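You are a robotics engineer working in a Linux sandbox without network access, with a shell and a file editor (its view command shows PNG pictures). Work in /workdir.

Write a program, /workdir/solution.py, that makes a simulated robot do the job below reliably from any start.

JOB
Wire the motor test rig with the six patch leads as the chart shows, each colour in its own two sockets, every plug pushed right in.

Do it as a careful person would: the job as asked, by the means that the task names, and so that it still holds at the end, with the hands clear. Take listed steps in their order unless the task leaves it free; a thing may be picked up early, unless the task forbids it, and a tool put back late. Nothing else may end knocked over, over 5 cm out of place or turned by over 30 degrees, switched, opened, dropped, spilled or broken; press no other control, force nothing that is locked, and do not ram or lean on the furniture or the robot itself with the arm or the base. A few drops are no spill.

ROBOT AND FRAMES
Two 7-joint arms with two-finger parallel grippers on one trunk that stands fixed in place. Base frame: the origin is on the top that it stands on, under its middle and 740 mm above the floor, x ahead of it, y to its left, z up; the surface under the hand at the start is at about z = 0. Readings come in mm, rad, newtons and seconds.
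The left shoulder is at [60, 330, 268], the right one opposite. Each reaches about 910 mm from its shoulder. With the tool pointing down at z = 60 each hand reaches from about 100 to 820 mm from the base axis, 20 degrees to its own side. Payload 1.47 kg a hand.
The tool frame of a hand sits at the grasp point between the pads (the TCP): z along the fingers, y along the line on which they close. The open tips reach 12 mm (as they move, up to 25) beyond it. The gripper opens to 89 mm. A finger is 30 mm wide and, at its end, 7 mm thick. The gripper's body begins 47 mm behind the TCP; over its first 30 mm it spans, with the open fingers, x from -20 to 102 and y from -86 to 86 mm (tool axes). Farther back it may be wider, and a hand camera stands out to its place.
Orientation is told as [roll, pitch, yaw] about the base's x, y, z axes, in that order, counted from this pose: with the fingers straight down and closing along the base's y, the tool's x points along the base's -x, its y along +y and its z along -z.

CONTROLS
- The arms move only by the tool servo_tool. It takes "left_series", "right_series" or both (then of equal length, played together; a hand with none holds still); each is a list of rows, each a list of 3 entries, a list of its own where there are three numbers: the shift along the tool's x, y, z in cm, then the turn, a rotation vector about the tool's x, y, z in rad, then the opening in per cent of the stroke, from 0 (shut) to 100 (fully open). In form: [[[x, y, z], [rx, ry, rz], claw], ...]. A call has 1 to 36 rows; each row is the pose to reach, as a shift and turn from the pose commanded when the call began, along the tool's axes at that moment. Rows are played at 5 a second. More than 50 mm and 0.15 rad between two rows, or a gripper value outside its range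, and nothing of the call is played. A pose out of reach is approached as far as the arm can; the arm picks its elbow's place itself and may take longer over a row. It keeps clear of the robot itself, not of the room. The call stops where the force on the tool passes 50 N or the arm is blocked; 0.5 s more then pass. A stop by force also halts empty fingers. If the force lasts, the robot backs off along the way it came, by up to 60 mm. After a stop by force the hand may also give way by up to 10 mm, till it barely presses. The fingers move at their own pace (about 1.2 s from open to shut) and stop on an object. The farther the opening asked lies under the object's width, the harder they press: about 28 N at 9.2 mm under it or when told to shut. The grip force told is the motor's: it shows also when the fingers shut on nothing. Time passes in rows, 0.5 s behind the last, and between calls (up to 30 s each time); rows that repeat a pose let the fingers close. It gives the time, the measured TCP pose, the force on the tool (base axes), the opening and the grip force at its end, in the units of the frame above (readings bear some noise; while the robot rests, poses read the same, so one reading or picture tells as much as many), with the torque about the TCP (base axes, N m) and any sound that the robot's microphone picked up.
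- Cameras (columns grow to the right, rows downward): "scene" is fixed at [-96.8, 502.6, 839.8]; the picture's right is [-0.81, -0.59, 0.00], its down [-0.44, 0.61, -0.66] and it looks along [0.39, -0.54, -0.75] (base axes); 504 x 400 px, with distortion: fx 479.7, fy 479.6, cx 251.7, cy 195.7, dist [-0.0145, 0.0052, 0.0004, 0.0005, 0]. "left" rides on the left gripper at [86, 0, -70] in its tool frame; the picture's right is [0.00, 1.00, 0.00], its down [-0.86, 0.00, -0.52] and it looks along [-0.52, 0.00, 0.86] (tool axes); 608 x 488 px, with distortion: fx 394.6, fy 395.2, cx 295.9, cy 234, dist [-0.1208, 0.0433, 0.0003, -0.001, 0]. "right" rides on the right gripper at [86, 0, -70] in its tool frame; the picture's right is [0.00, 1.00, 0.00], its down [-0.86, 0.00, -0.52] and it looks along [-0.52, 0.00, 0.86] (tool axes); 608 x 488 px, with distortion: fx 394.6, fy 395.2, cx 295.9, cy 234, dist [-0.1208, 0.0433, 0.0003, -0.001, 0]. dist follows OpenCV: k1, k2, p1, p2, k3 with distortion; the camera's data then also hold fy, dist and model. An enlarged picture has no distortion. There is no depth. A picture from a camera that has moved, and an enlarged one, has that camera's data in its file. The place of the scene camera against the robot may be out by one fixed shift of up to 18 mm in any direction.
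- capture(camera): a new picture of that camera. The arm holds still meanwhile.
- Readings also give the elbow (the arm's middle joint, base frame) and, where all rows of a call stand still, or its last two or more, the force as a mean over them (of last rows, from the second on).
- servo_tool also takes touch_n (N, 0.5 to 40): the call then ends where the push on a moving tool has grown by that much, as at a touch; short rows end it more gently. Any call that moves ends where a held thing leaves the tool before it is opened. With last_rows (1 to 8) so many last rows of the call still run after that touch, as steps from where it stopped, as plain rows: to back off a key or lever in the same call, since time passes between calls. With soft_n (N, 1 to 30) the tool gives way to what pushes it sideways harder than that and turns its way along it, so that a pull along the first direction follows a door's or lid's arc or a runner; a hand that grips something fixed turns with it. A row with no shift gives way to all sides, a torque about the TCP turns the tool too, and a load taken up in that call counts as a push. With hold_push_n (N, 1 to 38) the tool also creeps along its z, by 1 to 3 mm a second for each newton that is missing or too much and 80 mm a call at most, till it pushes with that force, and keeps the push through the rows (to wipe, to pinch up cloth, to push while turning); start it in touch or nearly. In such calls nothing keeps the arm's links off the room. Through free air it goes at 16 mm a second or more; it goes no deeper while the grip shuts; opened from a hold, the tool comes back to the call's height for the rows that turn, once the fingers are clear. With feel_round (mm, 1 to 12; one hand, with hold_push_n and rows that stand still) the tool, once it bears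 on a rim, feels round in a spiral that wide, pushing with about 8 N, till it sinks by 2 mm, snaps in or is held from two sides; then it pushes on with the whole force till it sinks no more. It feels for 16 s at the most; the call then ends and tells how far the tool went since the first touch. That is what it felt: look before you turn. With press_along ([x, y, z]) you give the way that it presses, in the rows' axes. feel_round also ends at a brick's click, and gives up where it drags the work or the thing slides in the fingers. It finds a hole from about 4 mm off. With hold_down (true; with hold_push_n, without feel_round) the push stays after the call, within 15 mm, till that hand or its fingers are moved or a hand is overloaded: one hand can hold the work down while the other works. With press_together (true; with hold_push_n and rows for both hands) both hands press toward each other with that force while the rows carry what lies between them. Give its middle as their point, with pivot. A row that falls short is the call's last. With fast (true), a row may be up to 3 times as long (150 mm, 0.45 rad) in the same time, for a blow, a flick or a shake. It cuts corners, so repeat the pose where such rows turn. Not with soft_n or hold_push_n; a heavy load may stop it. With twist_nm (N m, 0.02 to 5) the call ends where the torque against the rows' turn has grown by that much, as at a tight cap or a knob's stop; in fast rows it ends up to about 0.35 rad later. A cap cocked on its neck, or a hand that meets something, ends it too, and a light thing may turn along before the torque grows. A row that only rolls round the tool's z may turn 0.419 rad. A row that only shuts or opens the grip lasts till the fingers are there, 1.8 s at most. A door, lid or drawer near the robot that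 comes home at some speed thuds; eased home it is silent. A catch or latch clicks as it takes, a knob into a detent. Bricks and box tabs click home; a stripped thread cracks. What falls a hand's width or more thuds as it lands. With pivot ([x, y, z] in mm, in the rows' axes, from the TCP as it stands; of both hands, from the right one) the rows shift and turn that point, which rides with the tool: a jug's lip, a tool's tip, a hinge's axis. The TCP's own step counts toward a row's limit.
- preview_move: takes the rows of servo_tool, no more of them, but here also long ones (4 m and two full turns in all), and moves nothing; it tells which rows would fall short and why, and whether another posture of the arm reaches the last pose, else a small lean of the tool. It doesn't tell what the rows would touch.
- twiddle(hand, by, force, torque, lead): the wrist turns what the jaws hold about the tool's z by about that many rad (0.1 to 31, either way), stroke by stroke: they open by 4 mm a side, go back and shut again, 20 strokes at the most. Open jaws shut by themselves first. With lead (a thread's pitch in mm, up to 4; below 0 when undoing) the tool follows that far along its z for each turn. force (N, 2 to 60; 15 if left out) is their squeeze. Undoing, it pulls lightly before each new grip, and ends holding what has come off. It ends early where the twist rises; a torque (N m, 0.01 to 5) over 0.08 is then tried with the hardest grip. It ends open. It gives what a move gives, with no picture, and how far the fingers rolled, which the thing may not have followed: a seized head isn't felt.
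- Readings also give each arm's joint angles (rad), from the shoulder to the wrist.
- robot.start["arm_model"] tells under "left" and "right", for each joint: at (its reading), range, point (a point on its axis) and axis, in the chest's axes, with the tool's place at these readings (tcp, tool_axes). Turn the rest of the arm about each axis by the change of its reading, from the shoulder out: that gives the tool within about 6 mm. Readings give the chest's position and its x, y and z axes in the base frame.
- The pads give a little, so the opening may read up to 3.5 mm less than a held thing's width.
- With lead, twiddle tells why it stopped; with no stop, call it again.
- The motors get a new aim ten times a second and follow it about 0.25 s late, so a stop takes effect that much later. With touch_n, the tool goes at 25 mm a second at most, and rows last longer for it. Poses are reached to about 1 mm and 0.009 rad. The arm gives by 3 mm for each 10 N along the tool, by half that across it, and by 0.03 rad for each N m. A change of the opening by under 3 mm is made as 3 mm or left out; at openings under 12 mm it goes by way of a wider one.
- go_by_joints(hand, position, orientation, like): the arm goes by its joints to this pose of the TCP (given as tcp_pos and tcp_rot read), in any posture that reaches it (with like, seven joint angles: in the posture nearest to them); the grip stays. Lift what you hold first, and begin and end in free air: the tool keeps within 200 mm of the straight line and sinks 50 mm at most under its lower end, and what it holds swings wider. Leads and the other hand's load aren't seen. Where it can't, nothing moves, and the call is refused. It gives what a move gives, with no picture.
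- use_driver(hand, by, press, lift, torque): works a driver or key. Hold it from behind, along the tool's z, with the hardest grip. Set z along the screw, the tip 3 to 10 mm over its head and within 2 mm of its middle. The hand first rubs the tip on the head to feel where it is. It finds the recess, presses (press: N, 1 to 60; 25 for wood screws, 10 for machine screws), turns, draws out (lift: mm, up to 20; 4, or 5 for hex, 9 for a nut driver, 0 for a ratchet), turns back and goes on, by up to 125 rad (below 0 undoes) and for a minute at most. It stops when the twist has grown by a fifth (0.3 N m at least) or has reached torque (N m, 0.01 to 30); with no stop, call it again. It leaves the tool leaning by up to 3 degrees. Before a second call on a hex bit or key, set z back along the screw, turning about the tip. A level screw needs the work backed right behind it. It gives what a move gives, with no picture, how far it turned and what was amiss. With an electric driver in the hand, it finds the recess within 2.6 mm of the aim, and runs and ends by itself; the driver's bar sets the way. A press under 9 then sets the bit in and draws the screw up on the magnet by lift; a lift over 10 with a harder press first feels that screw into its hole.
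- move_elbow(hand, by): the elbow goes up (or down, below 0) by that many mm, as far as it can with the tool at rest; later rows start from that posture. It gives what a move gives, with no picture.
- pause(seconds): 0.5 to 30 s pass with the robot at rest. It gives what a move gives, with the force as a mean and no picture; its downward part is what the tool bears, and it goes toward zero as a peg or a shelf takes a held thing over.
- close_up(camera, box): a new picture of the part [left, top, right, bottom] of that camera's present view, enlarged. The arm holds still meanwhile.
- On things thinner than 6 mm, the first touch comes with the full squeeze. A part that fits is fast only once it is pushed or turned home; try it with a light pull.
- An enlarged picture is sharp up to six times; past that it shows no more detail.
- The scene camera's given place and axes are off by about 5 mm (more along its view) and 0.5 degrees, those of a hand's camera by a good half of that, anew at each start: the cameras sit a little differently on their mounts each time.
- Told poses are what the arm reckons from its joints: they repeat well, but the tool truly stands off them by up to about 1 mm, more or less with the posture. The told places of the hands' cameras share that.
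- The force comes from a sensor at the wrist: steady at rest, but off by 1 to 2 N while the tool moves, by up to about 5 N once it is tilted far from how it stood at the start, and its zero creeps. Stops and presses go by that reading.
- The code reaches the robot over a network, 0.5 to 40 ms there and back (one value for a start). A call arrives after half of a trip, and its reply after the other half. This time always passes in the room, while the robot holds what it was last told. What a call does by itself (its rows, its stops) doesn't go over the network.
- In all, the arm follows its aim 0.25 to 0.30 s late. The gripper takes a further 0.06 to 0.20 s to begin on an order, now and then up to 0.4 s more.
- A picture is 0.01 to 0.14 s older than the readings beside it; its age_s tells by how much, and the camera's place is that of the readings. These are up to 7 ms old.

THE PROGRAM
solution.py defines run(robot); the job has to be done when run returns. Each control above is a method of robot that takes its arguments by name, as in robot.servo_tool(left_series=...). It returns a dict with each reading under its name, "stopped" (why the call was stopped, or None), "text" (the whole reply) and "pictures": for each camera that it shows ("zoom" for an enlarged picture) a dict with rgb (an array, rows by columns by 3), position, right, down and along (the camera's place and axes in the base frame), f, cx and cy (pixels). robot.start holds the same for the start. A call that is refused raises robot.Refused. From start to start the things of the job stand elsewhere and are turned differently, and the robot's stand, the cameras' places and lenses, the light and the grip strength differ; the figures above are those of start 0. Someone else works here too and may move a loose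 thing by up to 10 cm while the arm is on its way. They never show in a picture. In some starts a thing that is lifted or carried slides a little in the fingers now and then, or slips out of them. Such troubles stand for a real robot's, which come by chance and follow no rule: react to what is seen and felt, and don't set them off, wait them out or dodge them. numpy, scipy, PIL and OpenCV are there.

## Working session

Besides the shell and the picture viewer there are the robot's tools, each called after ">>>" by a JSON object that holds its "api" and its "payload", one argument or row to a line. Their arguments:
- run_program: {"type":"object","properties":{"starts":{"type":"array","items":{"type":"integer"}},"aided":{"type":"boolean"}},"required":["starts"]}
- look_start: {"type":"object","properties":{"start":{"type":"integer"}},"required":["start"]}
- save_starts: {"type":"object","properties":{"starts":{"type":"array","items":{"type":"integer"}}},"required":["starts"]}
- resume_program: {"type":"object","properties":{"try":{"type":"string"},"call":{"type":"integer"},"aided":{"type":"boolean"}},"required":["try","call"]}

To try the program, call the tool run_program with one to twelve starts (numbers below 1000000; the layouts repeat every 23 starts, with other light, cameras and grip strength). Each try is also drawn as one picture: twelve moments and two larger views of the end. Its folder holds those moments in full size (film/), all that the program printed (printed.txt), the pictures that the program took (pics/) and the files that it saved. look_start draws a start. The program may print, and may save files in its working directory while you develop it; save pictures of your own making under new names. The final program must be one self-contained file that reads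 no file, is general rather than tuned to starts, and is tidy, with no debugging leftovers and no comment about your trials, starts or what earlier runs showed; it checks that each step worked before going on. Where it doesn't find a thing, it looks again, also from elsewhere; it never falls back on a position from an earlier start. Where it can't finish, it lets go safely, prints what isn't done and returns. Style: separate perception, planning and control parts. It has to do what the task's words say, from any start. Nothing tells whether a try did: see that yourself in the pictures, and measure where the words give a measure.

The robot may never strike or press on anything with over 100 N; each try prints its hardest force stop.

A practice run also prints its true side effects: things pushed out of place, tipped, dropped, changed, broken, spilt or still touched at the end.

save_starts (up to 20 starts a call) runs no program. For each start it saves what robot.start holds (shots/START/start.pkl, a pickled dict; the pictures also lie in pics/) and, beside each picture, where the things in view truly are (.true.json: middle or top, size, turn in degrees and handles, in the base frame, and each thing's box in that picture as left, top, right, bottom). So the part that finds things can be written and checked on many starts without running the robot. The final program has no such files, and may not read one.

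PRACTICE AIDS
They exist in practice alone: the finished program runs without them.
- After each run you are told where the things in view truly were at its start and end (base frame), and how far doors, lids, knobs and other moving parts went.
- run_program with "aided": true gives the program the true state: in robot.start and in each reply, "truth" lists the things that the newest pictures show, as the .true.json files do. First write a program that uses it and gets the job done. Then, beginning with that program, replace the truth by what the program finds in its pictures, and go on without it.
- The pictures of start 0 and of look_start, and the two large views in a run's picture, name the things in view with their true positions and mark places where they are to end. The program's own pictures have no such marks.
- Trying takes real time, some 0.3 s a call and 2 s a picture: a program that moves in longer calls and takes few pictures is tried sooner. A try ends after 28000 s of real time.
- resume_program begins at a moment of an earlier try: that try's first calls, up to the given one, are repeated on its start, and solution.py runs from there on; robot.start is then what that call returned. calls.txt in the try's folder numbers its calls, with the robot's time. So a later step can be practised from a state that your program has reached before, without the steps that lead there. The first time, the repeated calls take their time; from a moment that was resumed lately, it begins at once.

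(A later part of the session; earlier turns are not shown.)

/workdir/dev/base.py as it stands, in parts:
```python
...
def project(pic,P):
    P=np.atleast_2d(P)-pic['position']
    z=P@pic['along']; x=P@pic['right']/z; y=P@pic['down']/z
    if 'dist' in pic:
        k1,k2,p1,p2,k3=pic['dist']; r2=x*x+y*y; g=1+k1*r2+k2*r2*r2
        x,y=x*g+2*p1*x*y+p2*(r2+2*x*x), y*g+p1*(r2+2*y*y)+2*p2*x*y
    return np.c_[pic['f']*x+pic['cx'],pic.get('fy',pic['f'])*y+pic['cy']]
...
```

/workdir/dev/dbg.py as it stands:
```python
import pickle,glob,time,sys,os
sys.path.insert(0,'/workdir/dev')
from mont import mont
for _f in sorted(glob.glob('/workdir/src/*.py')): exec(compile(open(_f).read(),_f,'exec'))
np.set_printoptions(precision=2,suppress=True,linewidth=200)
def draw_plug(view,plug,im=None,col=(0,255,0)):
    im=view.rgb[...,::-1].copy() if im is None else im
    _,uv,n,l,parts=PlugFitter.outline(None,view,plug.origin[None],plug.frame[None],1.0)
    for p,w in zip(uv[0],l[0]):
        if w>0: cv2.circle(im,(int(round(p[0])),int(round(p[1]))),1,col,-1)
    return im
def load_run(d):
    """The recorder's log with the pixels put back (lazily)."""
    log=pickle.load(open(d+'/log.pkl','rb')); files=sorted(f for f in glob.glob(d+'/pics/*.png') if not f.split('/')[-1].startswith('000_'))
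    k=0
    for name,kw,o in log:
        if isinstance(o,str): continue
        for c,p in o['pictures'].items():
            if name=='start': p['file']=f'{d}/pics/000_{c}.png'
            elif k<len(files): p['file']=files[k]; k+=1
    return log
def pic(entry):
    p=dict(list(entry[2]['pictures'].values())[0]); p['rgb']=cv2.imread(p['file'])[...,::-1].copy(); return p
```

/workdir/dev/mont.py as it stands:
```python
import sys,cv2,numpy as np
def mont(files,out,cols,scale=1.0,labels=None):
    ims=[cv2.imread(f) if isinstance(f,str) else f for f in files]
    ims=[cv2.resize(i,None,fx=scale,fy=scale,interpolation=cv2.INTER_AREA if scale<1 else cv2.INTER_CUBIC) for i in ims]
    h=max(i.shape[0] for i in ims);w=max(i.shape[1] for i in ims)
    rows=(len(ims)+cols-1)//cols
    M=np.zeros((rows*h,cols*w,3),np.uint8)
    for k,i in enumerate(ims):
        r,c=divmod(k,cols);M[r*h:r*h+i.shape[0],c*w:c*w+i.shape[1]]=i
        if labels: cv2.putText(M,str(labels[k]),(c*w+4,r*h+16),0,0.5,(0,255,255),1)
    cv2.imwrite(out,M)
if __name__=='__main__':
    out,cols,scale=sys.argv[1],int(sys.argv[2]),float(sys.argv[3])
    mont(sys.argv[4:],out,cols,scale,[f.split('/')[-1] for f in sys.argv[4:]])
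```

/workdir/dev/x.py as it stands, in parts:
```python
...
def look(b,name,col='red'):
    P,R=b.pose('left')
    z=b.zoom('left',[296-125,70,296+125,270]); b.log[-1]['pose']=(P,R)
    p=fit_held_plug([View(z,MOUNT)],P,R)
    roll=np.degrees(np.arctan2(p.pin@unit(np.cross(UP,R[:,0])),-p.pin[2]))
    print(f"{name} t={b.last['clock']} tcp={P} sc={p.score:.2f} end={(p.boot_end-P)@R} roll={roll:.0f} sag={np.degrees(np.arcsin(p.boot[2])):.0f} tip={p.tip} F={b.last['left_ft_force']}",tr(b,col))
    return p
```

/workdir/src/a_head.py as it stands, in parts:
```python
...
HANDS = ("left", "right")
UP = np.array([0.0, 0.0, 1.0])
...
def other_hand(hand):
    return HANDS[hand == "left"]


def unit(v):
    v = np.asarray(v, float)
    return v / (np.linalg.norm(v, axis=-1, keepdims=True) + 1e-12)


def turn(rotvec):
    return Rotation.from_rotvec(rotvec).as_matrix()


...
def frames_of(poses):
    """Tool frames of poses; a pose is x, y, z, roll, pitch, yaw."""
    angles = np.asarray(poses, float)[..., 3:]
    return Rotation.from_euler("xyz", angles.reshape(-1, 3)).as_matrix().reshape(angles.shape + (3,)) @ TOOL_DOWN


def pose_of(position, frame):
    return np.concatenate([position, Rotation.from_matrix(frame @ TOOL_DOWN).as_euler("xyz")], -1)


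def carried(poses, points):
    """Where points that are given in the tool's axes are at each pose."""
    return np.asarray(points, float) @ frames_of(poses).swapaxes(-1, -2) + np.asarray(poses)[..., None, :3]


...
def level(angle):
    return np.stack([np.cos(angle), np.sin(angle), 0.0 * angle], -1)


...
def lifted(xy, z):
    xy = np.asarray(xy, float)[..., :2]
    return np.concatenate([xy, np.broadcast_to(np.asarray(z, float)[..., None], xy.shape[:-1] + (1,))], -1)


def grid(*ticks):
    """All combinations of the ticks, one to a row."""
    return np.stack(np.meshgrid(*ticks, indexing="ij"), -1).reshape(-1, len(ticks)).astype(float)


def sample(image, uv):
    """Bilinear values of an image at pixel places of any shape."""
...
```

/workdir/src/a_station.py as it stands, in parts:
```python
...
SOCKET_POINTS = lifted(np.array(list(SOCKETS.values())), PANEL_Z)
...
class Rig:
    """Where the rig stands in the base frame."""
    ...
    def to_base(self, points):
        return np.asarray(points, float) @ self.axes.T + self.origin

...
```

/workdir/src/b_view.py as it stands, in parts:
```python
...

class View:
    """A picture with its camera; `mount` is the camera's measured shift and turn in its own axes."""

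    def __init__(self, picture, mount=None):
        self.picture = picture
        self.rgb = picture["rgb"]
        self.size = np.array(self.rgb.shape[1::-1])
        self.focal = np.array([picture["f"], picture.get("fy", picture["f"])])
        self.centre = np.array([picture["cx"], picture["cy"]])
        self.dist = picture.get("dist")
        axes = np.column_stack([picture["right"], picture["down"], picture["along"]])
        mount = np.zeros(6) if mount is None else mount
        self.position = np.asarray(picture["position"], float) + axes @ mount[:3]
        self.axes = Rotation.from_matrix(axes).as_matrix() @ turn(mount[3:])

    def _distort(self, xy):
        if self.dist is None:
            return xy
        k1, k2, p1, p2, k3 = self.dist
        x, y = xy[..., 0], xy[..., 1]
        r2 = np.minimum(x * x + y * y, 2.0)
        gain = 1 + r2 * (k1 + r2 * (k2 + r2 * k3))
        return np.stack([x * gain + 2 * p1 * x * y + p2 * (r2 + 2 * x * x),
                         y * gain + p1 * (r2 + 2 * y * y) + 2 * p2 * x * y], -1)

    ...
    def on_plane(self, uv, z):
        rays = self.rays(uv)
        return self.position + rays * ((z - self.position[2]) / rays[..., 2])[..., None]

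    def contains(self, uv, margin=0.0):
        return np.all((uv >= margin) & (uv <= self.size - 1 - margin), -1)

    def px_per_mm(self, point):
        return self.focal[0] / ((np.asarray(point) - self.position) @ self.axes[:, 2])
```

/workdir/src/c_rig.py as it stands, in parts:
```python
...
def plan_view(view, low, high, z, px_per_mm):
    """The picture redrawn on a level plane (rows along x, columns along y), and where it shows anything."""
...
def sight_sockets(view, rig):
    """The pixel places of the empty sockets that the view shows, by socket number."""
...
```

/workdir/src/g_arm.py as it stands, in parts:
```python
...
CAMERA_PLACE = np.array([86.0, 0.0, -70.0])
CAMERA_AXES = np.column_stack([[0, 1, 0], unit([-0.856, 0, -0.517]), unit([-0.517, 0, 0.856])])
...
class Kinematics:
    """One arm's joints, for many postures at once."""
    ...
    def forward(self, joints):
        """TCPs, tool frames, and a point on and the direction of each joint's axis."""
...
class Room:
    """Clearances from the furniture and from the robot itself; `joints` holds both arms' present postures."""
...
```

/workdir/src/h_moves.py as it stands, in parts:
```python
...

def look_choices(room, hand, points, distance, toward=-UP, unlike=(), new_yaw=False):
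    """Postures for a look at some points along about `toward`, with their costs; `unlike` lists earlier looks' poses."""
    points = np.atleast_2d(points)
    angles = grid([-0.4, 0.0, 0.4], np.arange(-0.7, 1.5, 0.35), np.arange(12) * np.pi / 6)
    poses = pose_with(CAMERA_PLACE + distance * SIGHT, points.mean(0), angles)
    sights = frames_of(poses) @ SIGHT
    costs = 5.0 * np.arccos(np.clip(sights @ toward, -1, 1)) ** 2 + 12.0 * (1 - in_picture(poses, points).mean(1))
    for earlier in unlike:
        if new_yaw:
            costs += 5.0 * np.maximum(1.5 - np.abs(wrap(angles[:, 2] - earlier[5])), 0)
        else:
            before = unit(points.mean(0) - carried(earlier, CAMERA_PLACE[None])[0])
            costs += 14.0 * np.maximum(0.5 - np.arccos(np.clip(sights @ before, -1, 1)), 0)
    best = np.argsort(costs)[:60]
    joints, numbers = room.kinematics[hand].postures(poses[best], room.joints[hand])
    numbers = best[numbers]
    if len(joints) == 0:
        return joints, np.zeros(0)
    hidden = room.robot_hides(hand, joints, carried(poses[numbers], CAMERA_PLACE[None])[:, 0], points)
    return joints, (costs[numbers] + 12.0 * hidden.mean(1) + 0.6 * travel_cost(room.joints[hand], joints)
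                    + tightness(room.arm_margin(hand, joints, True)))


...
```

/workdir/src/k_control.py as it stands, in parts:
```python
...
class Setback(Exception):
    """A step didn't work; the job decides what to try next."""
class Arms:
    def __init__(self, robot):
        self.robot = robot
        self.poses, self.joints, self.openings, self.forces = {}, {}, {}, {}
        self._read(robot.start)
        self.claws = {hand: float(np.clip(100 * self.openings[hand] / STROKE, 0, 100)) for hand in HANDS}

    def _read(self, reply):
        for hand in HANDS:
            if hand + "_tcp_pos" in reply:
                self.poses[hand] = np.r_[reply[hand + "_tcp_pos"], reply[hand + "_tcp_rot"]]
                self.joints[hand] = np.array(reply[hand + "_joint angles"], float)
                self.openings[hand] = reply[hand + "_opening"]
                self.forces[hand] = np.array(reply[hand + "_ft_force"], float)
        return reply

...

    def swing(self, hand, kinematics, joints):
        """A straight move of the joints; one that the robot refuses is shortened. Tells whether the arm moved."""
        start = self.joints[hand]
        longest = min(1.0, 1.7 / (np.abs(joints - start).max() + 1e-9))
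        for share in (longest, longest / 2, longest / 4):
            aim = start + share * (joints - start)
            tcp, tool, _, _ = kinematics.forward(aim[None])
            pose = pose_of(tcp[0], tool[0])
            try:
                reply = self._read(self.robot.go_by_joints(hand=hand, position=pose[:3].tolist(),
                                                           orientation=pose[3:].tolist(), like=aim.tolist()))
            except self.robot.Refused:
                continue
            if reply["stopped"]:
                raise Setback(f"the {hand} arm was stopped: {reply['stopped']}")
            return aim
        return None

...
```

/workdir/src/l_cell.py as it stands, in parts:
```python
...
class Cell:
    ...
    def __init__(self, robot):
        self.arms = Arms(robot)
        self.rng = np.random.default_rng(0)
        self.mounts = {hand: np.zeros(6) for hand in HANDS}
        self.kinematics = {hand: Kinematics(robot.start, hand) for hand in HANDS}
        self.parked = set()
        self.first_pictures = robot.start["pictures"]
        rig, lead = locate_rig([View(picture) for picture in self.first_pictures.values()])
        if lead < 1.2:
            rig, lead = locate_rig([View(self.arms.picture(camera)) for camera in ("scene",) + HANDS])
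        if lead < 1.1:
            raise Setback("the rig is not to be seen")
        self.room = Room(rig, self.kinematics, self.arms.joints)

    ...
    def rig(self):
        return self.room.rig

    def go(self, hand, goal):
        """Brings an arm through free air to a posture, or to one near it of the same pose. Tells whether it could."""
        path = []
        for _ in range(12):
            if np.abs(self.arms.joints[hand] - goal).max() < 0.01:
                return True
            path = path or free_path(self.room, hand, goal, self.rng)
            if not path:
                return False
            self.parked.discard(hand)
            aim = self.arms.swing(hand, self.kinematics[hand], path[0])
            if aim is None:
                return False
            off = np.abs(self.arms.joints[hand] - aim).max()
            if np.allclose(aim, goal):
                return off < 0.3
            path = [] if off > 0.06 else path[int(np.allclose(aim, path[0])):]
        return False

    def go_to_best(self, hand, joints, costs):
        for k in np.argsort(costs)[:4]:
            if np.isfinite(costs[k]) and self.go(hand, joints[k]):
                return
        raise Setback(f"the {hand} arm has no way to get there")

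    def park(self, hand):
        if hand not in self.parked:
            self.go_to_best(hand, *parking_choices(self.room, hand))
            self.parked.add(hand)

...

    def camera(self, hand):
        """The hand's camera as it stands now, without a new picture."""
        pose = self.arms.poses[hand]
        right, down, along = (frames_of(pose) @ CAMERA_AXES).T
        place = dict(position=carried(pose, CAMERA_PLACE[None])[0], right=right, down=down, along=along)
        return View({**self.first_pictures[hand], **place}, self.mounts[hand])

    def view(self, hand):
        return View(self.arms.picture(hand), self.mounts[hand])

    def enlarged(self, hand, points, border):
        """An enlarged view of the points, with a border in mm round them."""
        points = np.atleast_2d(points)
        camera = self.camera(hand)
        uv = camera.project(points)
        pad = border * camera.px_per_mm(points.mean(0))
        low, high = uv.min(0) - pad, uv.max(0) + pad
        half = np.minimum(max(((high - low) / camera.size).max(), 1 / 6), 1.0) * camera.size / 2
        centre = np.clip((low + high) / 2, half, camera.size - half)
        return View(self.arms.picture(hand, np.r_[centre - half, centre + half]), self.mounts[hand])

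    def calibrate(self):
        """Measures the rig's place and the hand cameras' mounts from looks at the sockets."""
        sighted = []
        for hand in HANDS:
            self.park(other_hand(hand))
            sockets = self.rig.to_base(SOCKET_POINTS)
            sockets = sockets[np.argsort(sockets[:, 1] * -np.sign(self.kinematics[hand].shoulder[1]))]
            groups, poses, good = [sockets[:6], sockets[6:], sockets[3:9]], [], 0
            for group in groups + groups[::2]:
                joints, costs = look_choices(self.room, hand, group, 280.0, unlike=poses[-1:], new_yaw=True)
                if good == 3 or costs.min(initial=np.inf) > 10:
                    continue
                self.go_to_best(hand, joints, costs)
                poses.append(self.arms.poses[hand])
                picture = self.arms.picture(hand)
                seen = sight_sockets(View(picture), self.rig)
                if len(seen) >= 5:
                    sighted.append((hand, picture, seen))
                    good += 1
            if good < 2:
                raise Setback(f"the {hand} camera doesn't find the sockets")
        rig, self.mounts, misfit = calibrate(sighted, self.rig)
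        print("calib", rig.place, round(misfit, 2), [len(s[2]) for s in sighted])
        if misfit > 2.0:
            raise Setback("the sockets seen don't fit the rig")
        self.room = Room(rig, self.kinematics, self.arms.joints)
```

```bash
cd /workdir && cat > dev/t.py <<'E'
exec(open('/workdir/dev/dbg.py').read())
d='runs/024_start9'; log=load_run(d); rig=Rig(330,-65,0); h='right'; K=Kinematics(log[0][2],h); data=[]
for i,e in enumerate(log):
    if h+'_joint angles' in e[2]: q=np.array(e[2][h+'_joint angles'])
    if e[0]=='capture':
        p=pic(e); seen=sight_sockets(View(p),rig); P=rig.to_base(SOCKET_POINTS)[list(seen)]; uv=np.array(list(seen.values()))
        f=least_squares(lambda m:(View(p,m*[1,1,1,.001,.001,.001]).project(P)-uv).ravel(),np.zeros(6),loss='soft_l1',f_scale=0.2)
        ok=np.abs(f.fun.reshape(-1,2)).max(1)<0.5
        data.append((p,q,P[ok],uv[ok]))
        if len(data)<=12: print(log[i-1][0][:5],ok.sum(),f.x.round(1),(View(p).on_plane(uv,42)-P)[ok].mean(0)[:2])
pickle.dump(data,open('dev/cal9.pkl','wb'))
for name,dd in (('at once',data[0::2]),('paused',data[1::2])):
  def res(x,use):
    out=[]
    for p,q,P,uv in dd:
        t,R,_,_=K.forward(np.array([q,q+x[6:13]*1e-3*use])); D=R[1]@R[0].T
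        out.append((View(p,x[:6]*[1,1,1,1e-3,1e-3,1e-3]).project((P-t[1])@D+t[0])-uv).ravel()/0.1)
    return np.concatenate(out+[x[:3]/3,x[3:6]/5,x[6:13]/3])
  for use in (0,1):
    f=least_squares(res,np.zeros(13),args=(use,),loss='soft_l1'); print(name,len(dd),'p80 %.2f'%(0.1*np.percentile(np.abs(f.fun[:-13]),80)),f.x.round(1))
E
python3 dev/t.py
```

```text
go_by 11 [ 1.7  2.2  0.9 -5.4  3.6 -1. ] [-4.07 -2.69]
pause 11 [ 1.5  2.2  1.  -5.5  4.2 -1.2] [-4.06 -2.65]
go_by 9 [ 1.3  2.4  1.4 -6.7  1.1 -2. ] [-4.74 -1.49]
pause 9 [ 1.3  2.5  1.4 -6.4  1.2 -2. ] [-4.81 -1.5 ]
go_by 12 [ 3.4  3.2  0.5 -1.1  4.1 -0.9] [-6.04 -0.11]
pause 12 [ 3.3  3.2  0.4 -1.2  4.5 -1. ] [-6.11 -0.14]
go_by 9 [ 3.4  2.4  1.3 -2.5  2.4 -1.8] [-5.55  2.19]
pause 9 [ 3.4  2.4  1.3 -2.4  2.4 -1.7] [-5.53  2.17]
go_by 9 [ 2.8  0.6 -1.5  1.3 -1.6 -3.5] [1.77 2.03]
pause 9 [ 2.8  0.4 -1.4  1.  -1.5 -3.5] [1.76 2.3 ]
go_by 8 [ 1.7  3.7  1.5 -8.7  0.8 -1.9] [-5.93  2.13]
pause 8 [ 1.8  3.8  1.5 -8.7  1.  -1.7] [-6.12  2.13]
at once 16 p80 3.45 [  2.6  -1.2   0.3 -11.1   2.9  -8.4   0.    0.    0.    0.    0.    0.    0. ]
at once 16 p80 0.37 [ 2.3  1.7  0.6 -2.9  0.8 -1.8 -5.5 -2.3  1.6  2.4 -0.2 -4.1 -4.6]
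paused 16 p80 3.45 [  3.2  -1.3   0.1 -11.9   0.6  -9.2   0.    0.    0.    0.    0.    0.    0. ]
paused 16 p80 0.28 [ 2.3  1.6  0.5 -3.6  1.2 -3.7 -5.4 -2.1  1.6  2.5 -0.3 -4.3 -2.5]
```

```bash
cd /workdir
cat > dev/t.py <<'E'
exec(open('/workdir/dev/dbg.py').read())
log=load_run('runs/024_start9'); K=Kinematics(log[0][2],'right'); data=pickle.load(open('dev/cal9.pkl','rb'))[0::2]
Q=np.array([d[1] for d in data]); V=[View(d[0]) for d in data]
def state(x,idx):
    q=Q[idx]; t0,R0,pts,axs=K.forward(q)
    tau=(np.cross(axs,(t0[:,None]+pts[:,4:5])/2-pts)[...,2])/300; tau[:,4:]=np.cross(axs,t0[:,None]-pts)[:,4:,2]/300
    t1,R1,_,_=K.forward(q+1e-3*(x[6:13]+x[19:26]*tau)); B=turn(1e-3*x[16:19]); return t0,R0,(t1-K.shoulder)@B.T+K.shoulder+x[13:16],B@R1
def res(x,idx,sp,prior=True):
    t0,R0,t1,R1=state(x,idx); out=[]
    for k,i in enumerate(idx):
        p,q,P,uv=data[i]
        out.append((View(p,x[:6]*[1,1,1,1e-3,1e-3,1e-3]).project((P-t1[k])@R1[k]@R0[k].T+t0[k])-uv).ravel()/0.25)
    return np.concatenate(out+([x/sp] if prior else []))
base=np.r_[[3]*3,[4]*3,[3]*7]; e=1e-4; al=np.arange(16)
for name,sp in (('offsets',np.r_[base,[e]*13]),('+xy',np.r_[base,9,9,e,e,e,9,[e]*7]),('+xyz',np.r_[base,9,9,2,e,e,9,[e]*7]),('+tilt',np.r_[base,9,9,2,3,3,9,[e]*7]),('+sag',np.r_[base,9,9,e,e,e,9,[3]*7])):
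    f=least_squares(res,np.zeros(26),args=(al,sp),x_scale=sp); print(name,'rms %.2f'%(0.25*np.sqrt((f.fun[:-26]**2).mean())),f.x.round(1))
    if name=='+xy': ref=f.x; spx=sp
t0,R0,t1,R1=state(ref,al); print('tcp err',np.abs(t1-t0).max(0),(t1-t0).mean(0))
rng=np.random.default_rng(0)
for n in (3,4,6,8):
    E=[]
    for rep in range(5):
        idx=rng.permutation(16); f=least_squares(res,np.zeros(26),args=(idx[:n],spx),x_scale=spx)
        E.append((0.25*np.sqrt((res(f.x,idx[n:],spx,False)**2).mean()),np.linalg.norm(state(f.x,al)[2]-t1,axis=1).max()))
    print(n,np.array(E).T.round(2).tolist())
E
python3 dev/t.py
```

```text
offsets rms 0.28 [ 2.2  1.7  0.6 -2.9  1.6 -3.  -5.5 -2.4  1.8  2.4 -0.2 -4.2 -2.9  0.   0.   0.   0.  -0.  -0.   0.  -0.   0.  -0.   0.  -0.   0. ]
+xy rms 0.23 [ 2.2  1.8  0.3 -3.3  1.5 -3.3 -0.5 -2.2  1.8  3.3 -0.2 -4.1 -2.4  0.5  0.4  0.   0.  -0.  -4.5  0.  -0.  -0.   0.   0.  -0.  -0. ]
+xyz rms 0.23 [ 2.2  1.7  0.4 -3.5  1.6 -3.3 -0.5 -2.   1.8  3.3 -0.2 -4.3 -2.5  0.4  0.3  0.2  0.  -0.  -4.6  0.  -0.  -0.   0.   0.  -0.  -0. ]
+tilt rms 0.23 [ 2.2  1.8  0.3 -3.3  1.6 -3.3 -0.5 -2.   1.8  3.4 -0.3 -4.3 -2.4  0.4  0.2 -0.   0.6 -0.2 -4.6  0.  -0.  -0.   0.   0.  -0.  -0. ]
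+sag rms 0.20 [ 2.2  1.7  0.2 -3.9  1.6 -3.6 -0.5 -2.7  1.4  3.3 -0.3 -4.7 -2.4  0.2  0.4 -0.   0.   0.  -4.7 -0.  -1.  -1.2 -0.2  2.8  0.2 -0. ]
tcp err [2.74 1.94 1.3 ] [ 1.73 -1.02 -0.65]
3 [[1.03, 0.62, 0.89, 1.76, 0.61], [0.7, 0.67, 1.22, 2.31, 0.89]]
4 [[0.51, 0.38, 0.61, 1.56, 0.53], [0.62, 0.25, 0.81, 1.91, 0.65]]
6 [[0.6, 0.48, 0.31, 0.42, 0.38], [0.96, 0.45, 0.18, 0.59, 0.47]]
8 [[0.3, 0.51, 0.35, 0.34, 0.32], [0.18, 0.52, 0.29, 0.18, 0.19]]
```

```bash
cd /workdir && python3 - <<'E'
s=open('src/b_view.py').read()
a=s.index('class View:'); b=s.index('    def _distort')
s=s[:a]+'''class View:
    """A picture with its camera; `place` is the camera's position and axes where they are known better than told."""

    def __init__(self, picture, place=None):
        self.rgb = picture["rgb"]
        self.size = np.array(self.rgb.shape[1::-1])
        self.focal = np.array([picture["f"], picture.get("fy", picture["f"])])
        self.centre = np.array([picture["cx"], picture["cy"]])
        self.dist = picture.get("dist")
        self.position, self.axes = place or told_place(picture)

'''+s[b:]
s=s.replace('class View:','''def told_place(picture):
    axes = np.column_stack([picture["right"], picture["down"], picture["along"]])
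    return np.asarray(picture["position"], float), Rotation.from_matrix(axes).as_matrix()


class View:''')
open('src/b_view.py','w').write(s)
s=open('src/c_rig.py').read()
a=s.index('def calibrate(')
s=s[:a]+'''class Calibration:
    """What an arm's readings are off by: its camera's shift and turn on the mount, and its joints' offsets."""

    SPREAD = np.array([3.0] * 3 + [0.004] * 3 + [0.003] * 7)

    def __init__(self, kinematics, errors=np.zeros(13)):
        self.kinematics, self.errors = kinematics, errors

    def _true(self, position, axes, joints):
        tcp, tool, _, _ = self.kinematics.forward(np.array([joints, joints + self.errors[6:]]))
        twist = tool[1] @ tool[0].T
        return tcp[1] + twist @ (position - tcp[0]), twist @ axes

    def pose(self, told, joints):
        return pose_of(*self._true(told[:3], frames_of(told), joints))

    def view(self, picture, joints):
        position, axes = self._true(*told_place(picture), joints)
        return View(picture, (position + axes @ self.errors[:3], axes @ turn(self.errors[3:6])))


def calibrate(looks, rig, kinematics):
    """The rig's place, both arms' calibrations and the misfit in pixels, from (hand, joints, picture, sightings)."""
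    spread = np.tile(Calibration.SPREAD, 2)

    def unpack(values):
        errors = values[3:].reshape(2, -1)
        return Rig(*values[:3]), {hand: Calibration(kinematics[hand], e) for hand, e in zip(HANDS, errors)}

    def misfit(values):
        trial, calibrations = unpack(values)
        sockets = trial.to_base(SOCKET_POINTS)
        gaps = [calibrations[hand].view(picture, joints).project(sockets[list(seen)]) - list(seen.values())
                for hand, joints, picture, seen in looks]
        return np.r_[np.concatenate(gaps).ravel() / 0.35, values[3:] / spread]

    fit = least_squares(misfit, np.r_[rig.place, 0 * spread], loss="soft_l1", x_scale=np.r_[3, 3, 0.01, spread])
    return *unpack(fit.x), 0.35 * float(np.percentile(np.abs(fit.fun[:-len(spread)]), 80))
'''
s=s.replace("the rig's place and the hand cameras' mounts","the rig's place, and what the arms and their cameras are off by")
open('src/c_rig.py','w').write(s)
s=open('src/k_control.py').read()
s=s.replace('''        self.robot = robot
        self.poses,''','''        self.robot = robot
        self.kinematics = {hand: Kinematics(robot.start, hand) for hand in HANDS}
        self.calibrations = {hand: Calibration(self.kinematics[hand]) for hand in HANDS}
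        self.told_poses, self.poses,''').replace("self.forces = {}, {}, {}, {}","self.forces = {}, {}, {}, {}, {}")
s=s.replace('''                self.poses[hand] = np.r_[reply[hand + "_tcp_pos"], reply[hand + "_tcp_rot"]]
                self.joints[hand] = np.array(reply[hand + "_joint angles"], float)
''','''                self.told_poses[hand] = np.r_[reply[hand + "_tcp_pos"], reply[hand + "_tcp_rot"]]
                self.joints[hand] = np.array(reply[hand + "_joint angles"], float)
                self.poses[hand] = self.calibrations[hand].pose(self.told_poses[hand], self.joints[hand])
''')
s=s.replace("def swing(self, hand, kinematics, joints):","def swing(self, hand, joints):").replace("= kinematics.forward(aim[None])","= self.kinematics[hand].forward(aim[None])").replace("one that the robot refuses is shortened. Tells whether the arm moved.","a long or refused one is cut short. Returns its aim, or None.")
s+='''
    def view(self, hand):
        return self.calibrations[hand].view(self.picture(hand), self.joints[hand])

    def camera(self, hand):
        """The hand's camera as it stands now, without a new picture."""
        pose = self.told_poses[hand]
        right, down, along = (frames_of(pose) @ CAMERA_AXES).T
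        place = dict(position=carried(pose, CAMERA_PLACE[None])[0], right=right, down=down, along=along)
        return self.calibrations[hand].view({**self.robot.start["pictures"][hand], **place}, self.joints[hand])

    def enlarged(self, hand, points, border):
        """An enlarged view of the points, with a border in mm round them."""
        points, camera = np.atleast_2d(points), self.camera(hand)
        uv = camera.project(points)
        pad = border * camera.px_per_mm(points.mean(0))
        low, high = uv.min(0) - pad, uv.max(0) + pad
        half = np.clip(((high - low) / camera.size).max(), 1 / 6, 1.0) * camera.size / 2
        centre = np.clip((low + high) / 2, half, camera.size - half)
        return self.calibrations[hand].view(self.picture(hand, np.r_[centre - half, centre + half]), self.joints[hand])
'''
open('src/k_control.py','w').write(s)
s=open('src/l_cell.py').read()
s=s.replace('''        self.mounts = {hand: np.zeros(6) for hand in HANDS}
        self.kinematics = {hand: Kinematics(robot.start, hand) for hand in HANDS}
''','').replace('''        self.first_pictures = robot.start["pictures"]
''','').replace("self.first_pictures.values()",'robot.start["pictures"].values()').replace("Room(rig, self.kinematics,","Room(rig, self.arms.kinematics,").replace("swing(hand, self.kinematics[hand], path[0])","swing(hand, path[0])")
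a=s.index('    def camera(self')
s=s[:a]+'''    def sight_sockets_from_round_about(self, hand):
        """Looks at the sockets in widely different postures: (hand, joints, picture, sightings) for each look."""
        self.park(other_hand(hand))
        sockets = self.rig.to_base(SOCKET_POINTS)
        sockets = sockets[np.argsort(np.abs(sockets[:, 1] - self.arms.kinematics[hand].shoulder[1]))]
        groups, looks = (sockets[:6], sockets[3:9], sockets[6:]), []
        for number in range(15):
            toward = unit(0.45 * level(2.4 * number) - UP)
            joints, costs = look_choices(self.room, hand, groups[number % 3], 260.0, toward)
            for _, earlier, _, _ in looks:
                costs += 5.0 * np.exp(-((joints - earlier) ** 2).sum(1) / 3.0)
            if len(looks) == 7 or costs.min(initial=np.inf) > 9.0:
                continue
            try:
                self.go_to_best(hand, joints, costs)
            except Setback:
                continue
            picture = self.arms.picture(hand)
            seen = sight_sockets(View(picture), self.rig)
            if len(seen) >= 5:
                looks.append((hand, self.arms.joints[hand], picture, seen))
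        if len(looks) < 3:
            raise Setback(f"the {hand} camera doesn't find the sockets")
        return looks

    def calibrate(self):
        """Measures the rig's place and what the arms and their cameras are off by."""
        looks = [look for hand in HANDS for look in self.sight_sockets_from_round_about(hand)]
        rig, self.arms.calibrations, misfit = calibrate(looks, self.rig, self.arms.kinematics)
        print("calib", rig.place, round(misfit, 2), [len(s[3]) for s in looks])
        if misfit > 2.0:
            raise Setback("the sockets seen don't fit the rig")
        self.room = Room(rig, self.arms.kinematics, self.arms.joints)
'''
open('src/l_cell.py','w').write(s)
s=open('src/h_moves.py').read()
s=s.replace(", unlike=(), new_yaw=False):",", unlike=()):").replace("`unlike` lists earlier looks' poses.","`unlike` lists earlier views.")
a=s.index("        if new_yaw:"); b=s.index("    best = np.argsort(costs)[:60]")
s=s[:a]+'''        before = unit(points.mean(0) - earlier.position)
        costs += 14.0 * np.maximum(0.5 - np.arccos(np.clip(sights @ before, -1, 1)), 0)
'''+s[b:]
open('src/h_moves.py','w').write(s)
E
cat >> dev/dbg.py <<'E'
def run_views(d):
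    """Calibrated views of a recorded run: rig, {log index: View}, log."""
    log=load_run(d); K={h:Kinematics(log[0][2],h) for h in HANDS}; q={}; at={}
    for i,e in enumerate(log):
        if isinstance(e[2],str): continue
        for h in HANDS:
            if h+'_joint angles' in e[2]: q[h]=np.array(e[2][h+'_joint angles'])
        if e[0] in('capture','close_up') and e[1]['camera'] in HANDS: at[i]=(e[1]['camera'],q[e[1]['camera']])
    if not os.path.exists(d+'/cal2.pkl'):
        place=pickle.load(open(d+'/cal.pkl','rb'))[0]; rig=Rig(*place); looks=[]
        for i,(h,j) in at.items():
            if log[i][0]=='capture':
                p=pic(log[i]); seen=sight_sockets(View(p),rig)
                if len(seen)>=5: looks.append((h,j,p,seen))
        rig,cal,mis=calibrate(looks,rig,K); pickle.dump((rig.place,{h:c.errors for h,c in cal.items()}),open(d+'/cal2.pkl','wb')); print(d,rig.place,round(mis,2),len(looks))
    place,err=pickle.load(open(d+'/cal2.pkl','rb')); cal={h:Calibration(K[h],err[h]) for h in HANDS}
    def view(i): v=cal[at[i][0]].view(pic(log[i]),at[i][1]); v.hand,v.joints=at[i]; return v
    return Rig(*place),view,log
E
cat > dev/t.py <<'E'
exec(open('/workdir/dev/dbg.py').read())
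ims=[]
for n in range(12):
    d=f'runs/023_start{n}'; rig,view,log=run_views(d); marks=pickle.load(open(d+'/cal.pkl','rb'))[2]
    im=np.full((420,420,3),110,np.uint8); W={h:[] for h in HANDS}
    pts=rig.to_base(lifted(grid([-100,-52,0,45,98],[118,190]),42))
    for i,e in enumerate(log[:20]):
        if e[0]=='capture':
            v=view(i); uv=v.project(pts); ok=v.contains(uv,5)&(uv[:,1]<280)
            if ok.sum()>=3: W[v.hand].append(np.median(sample(v.rgb,uv[ok]),0))
    print(n,{h:np.array(w).astype(int).tolist() for h,w in W.items()})
    for m in marks:
        if m[1]=='tile':
            v=view(m[0]); w=np.mean(W[v.hand] or W['left'],0); c=cv2.blur(v.rgb,(3,3))[::2,::2].reshape(-1,3); L=np.log((c+8.)/(w+8))
            x=np.clip(150+130*(L[:,0]-L[:,1]),0,419).astype(int); y=np.clip(160-130*(L[:,2]-L[:,1]),0,419).astype(int); im[y,x]=c[:,::-1]
    for k in range(-4,9): cv2.line(im,(150+65*k,0),(150+65*k,6),(255,255,255)); cv2.line(im,(0,160+65*k),(6,160+65*k),(255,255,255))
    cv2.circle(im,(150,160),3,(255,0,255),1); ims.append(im)
mont(ims,'view/a.png',4,1.0)
E
python3 dev/t.py | cut -c1-170
```

```text
runs/023_start0 [329.76 -15.29  -0.  ] 0.13 8
0 {'left': [[246, 232, 218]], 'right': [[255, 252, 239], [249, 235, 222], [243, 229, 218]]}
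runs/023_start1 [331.4  -15.46  -0.  ] 0.14 6
1 {'left': [[255, 231, 194], [254, 254, 229]], 'right': [[251, 243, 218], [255, 255, 255], [255, 253, 229]]}
runs/023_start2 [329.16 -15.68  -0.  ] 0.12 7
2 {'left': [[244, 224, 192]], 'right': [[231, 224, 199], [229, 224, 199], [230, 224, 199]]}
runs/023_start3 [330.24 -66.19   0.  ] 0.18 7
3 {'left': [[190, 176, 158], [221, 208, 186]], 'right': [[244, 220, 191], [239, 216, 188], [240, 217, 190]]}
runs/023_start4 [332.46 -15.51  -0.  ] 0.29 8
4 {'left': [[244, 221, 188]], 'right': [[255, 249, 222], [246, 232, 208], [254, 242, 217]]}
runs/023_start5 [328.98 -16.28  -0.  ] 0.12 8
5 {'left': [[201, 181, 157]], 'right': [[237, 226, 197], [219, 208, 179], [241, 230, 200]]}
runs/023_start6 [ 329.98 -115.01    0.  ] 0.1 6
6 {'left': [[241, 241, 224], [255, 255, 253]], 'right': [[254, 252, 228], [240, 230, 207]]}
runs/023_start7 [329.69 -15.42  -0.  ] 0.11 7
7 {'left': [[208, 197, 184]], 'right': [[204, 194, 180], [228, 217, 202], [236, 225, 208]]}
runs/023_start8 [330.44 -14.92  -0.  ] 0.11 6
8 {'left': [[197, 182, 167], [210, 194, 176]], 'right': [[178, 172, 160], [216, 210, 197], [196, 189, 176]]}
runs/023_start9 [329.47 -65.52   0.  ] 0.11 6
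9 {'left': [[206, 193, 176], [228, 214, 195]], 'right': [[204, 191, 173], [198, 186, 170], [213, 199, 182]]}
runs/023_start10 [ 279.85 -114.83    0.  ] 0.1 7
10 {'left': [[242, 211, 183], [250, 220, 190]], 'right': [[227, 203, 176]]}
runs/023_start11 [ 329.92 -115.3    -0.  ] 0.13 8
11 {'left': [[243, 219, 187]], 'right': [[254, 242, 214], [254, 238, 211]]}
```

View /workdir/view/a.png

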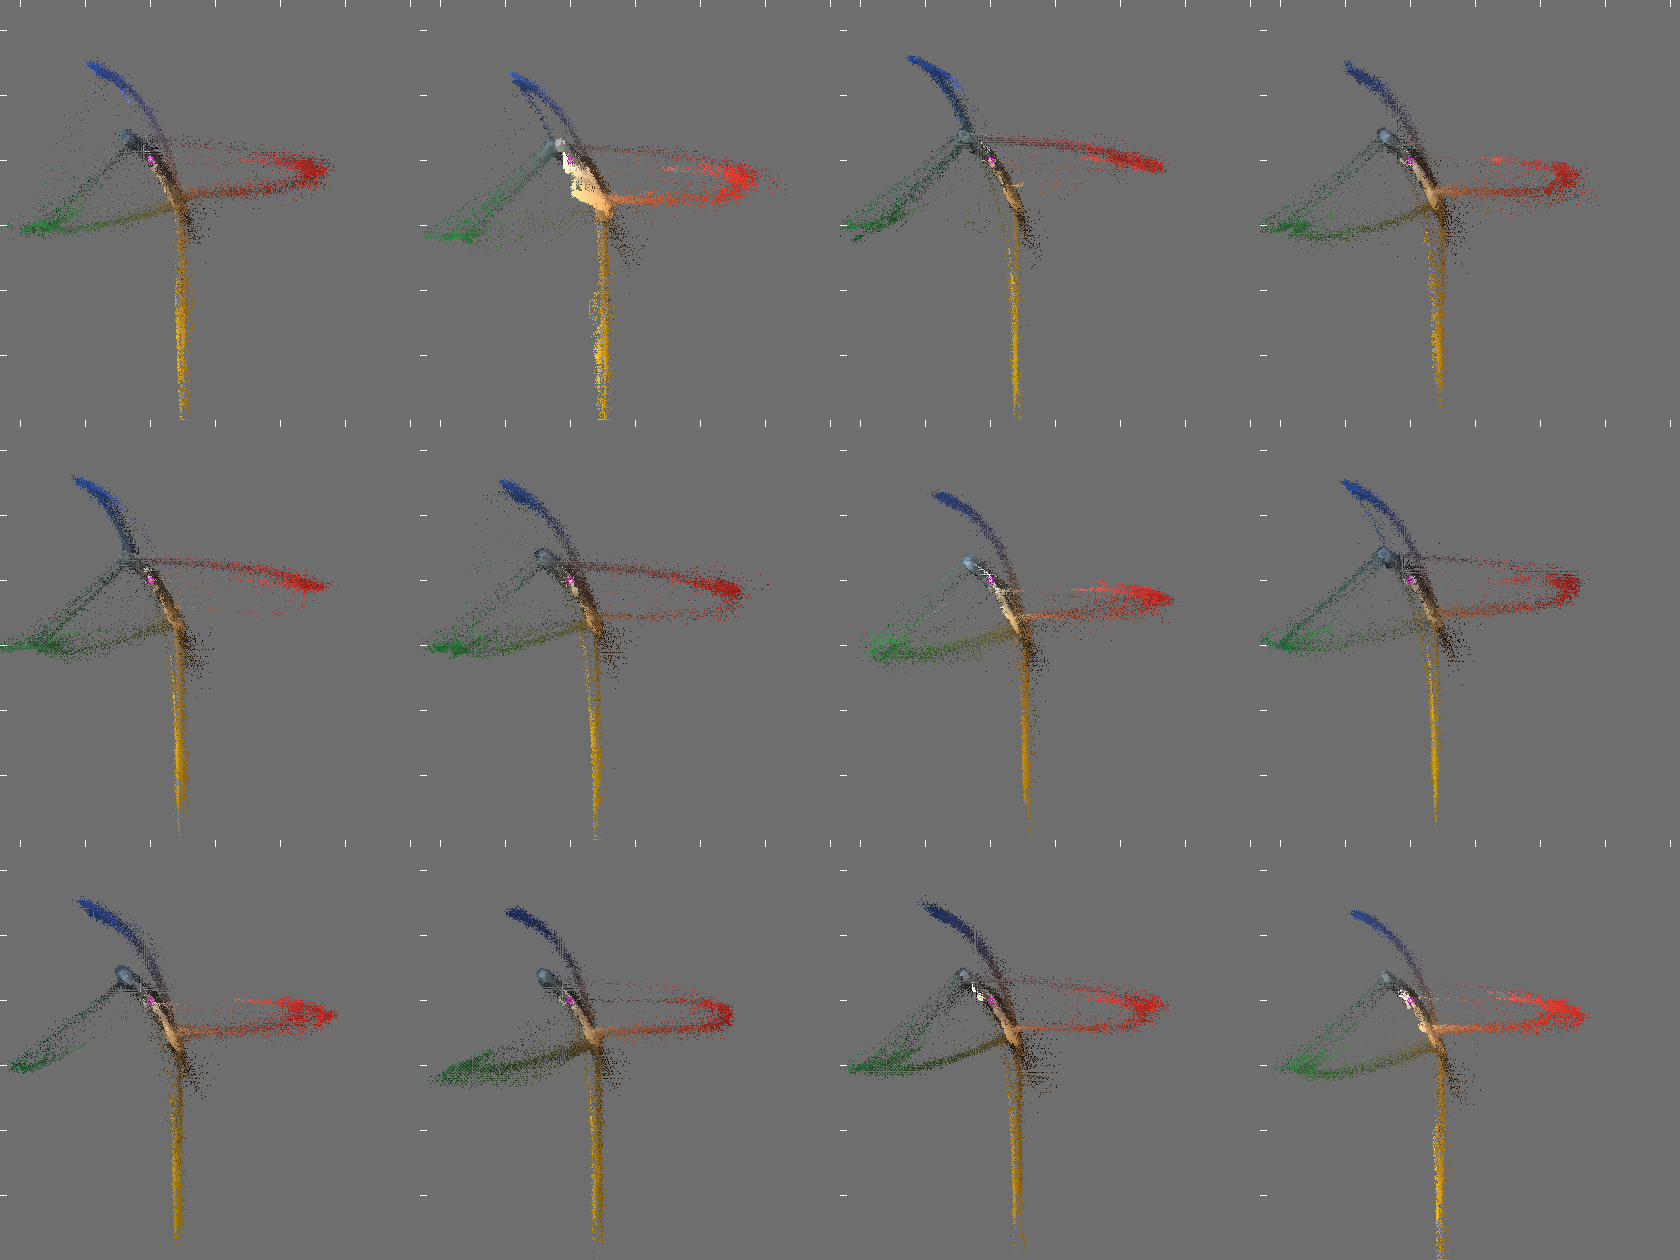

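```bash
cd /workdir
cat > dev/t.py <<'E'
exec(open('/workdir/dev/dbg.py').read())
ims=[]
for n in (1,3,4,6,7,8,9,10,11,2):
    d=f'runs/023_start{n}'; rig,view,log=run_views(d); marks=pickle.load(open(d+'/cal.pkl','rb'))[2]
    out=None
    for m in marks:
        if m[1]=='tile' and m[2]=='left':
            rgb,sh=plan_view(view(m[0]),rig.origin[:2]+[-260,185],rig.origin[:2]+[280,400],15,1.5)
            out=rgb*sh[...,None] if out is None else np.where(sh[...,None],rgb,out)
    ims.append(out.transpose(1,0,2)[::-1,:,::-1].copy())
mont(ims,'view/a.png',2,1.0)
E
python3 dev/t.py | cut -c1-170
```

```text
(no output)
```

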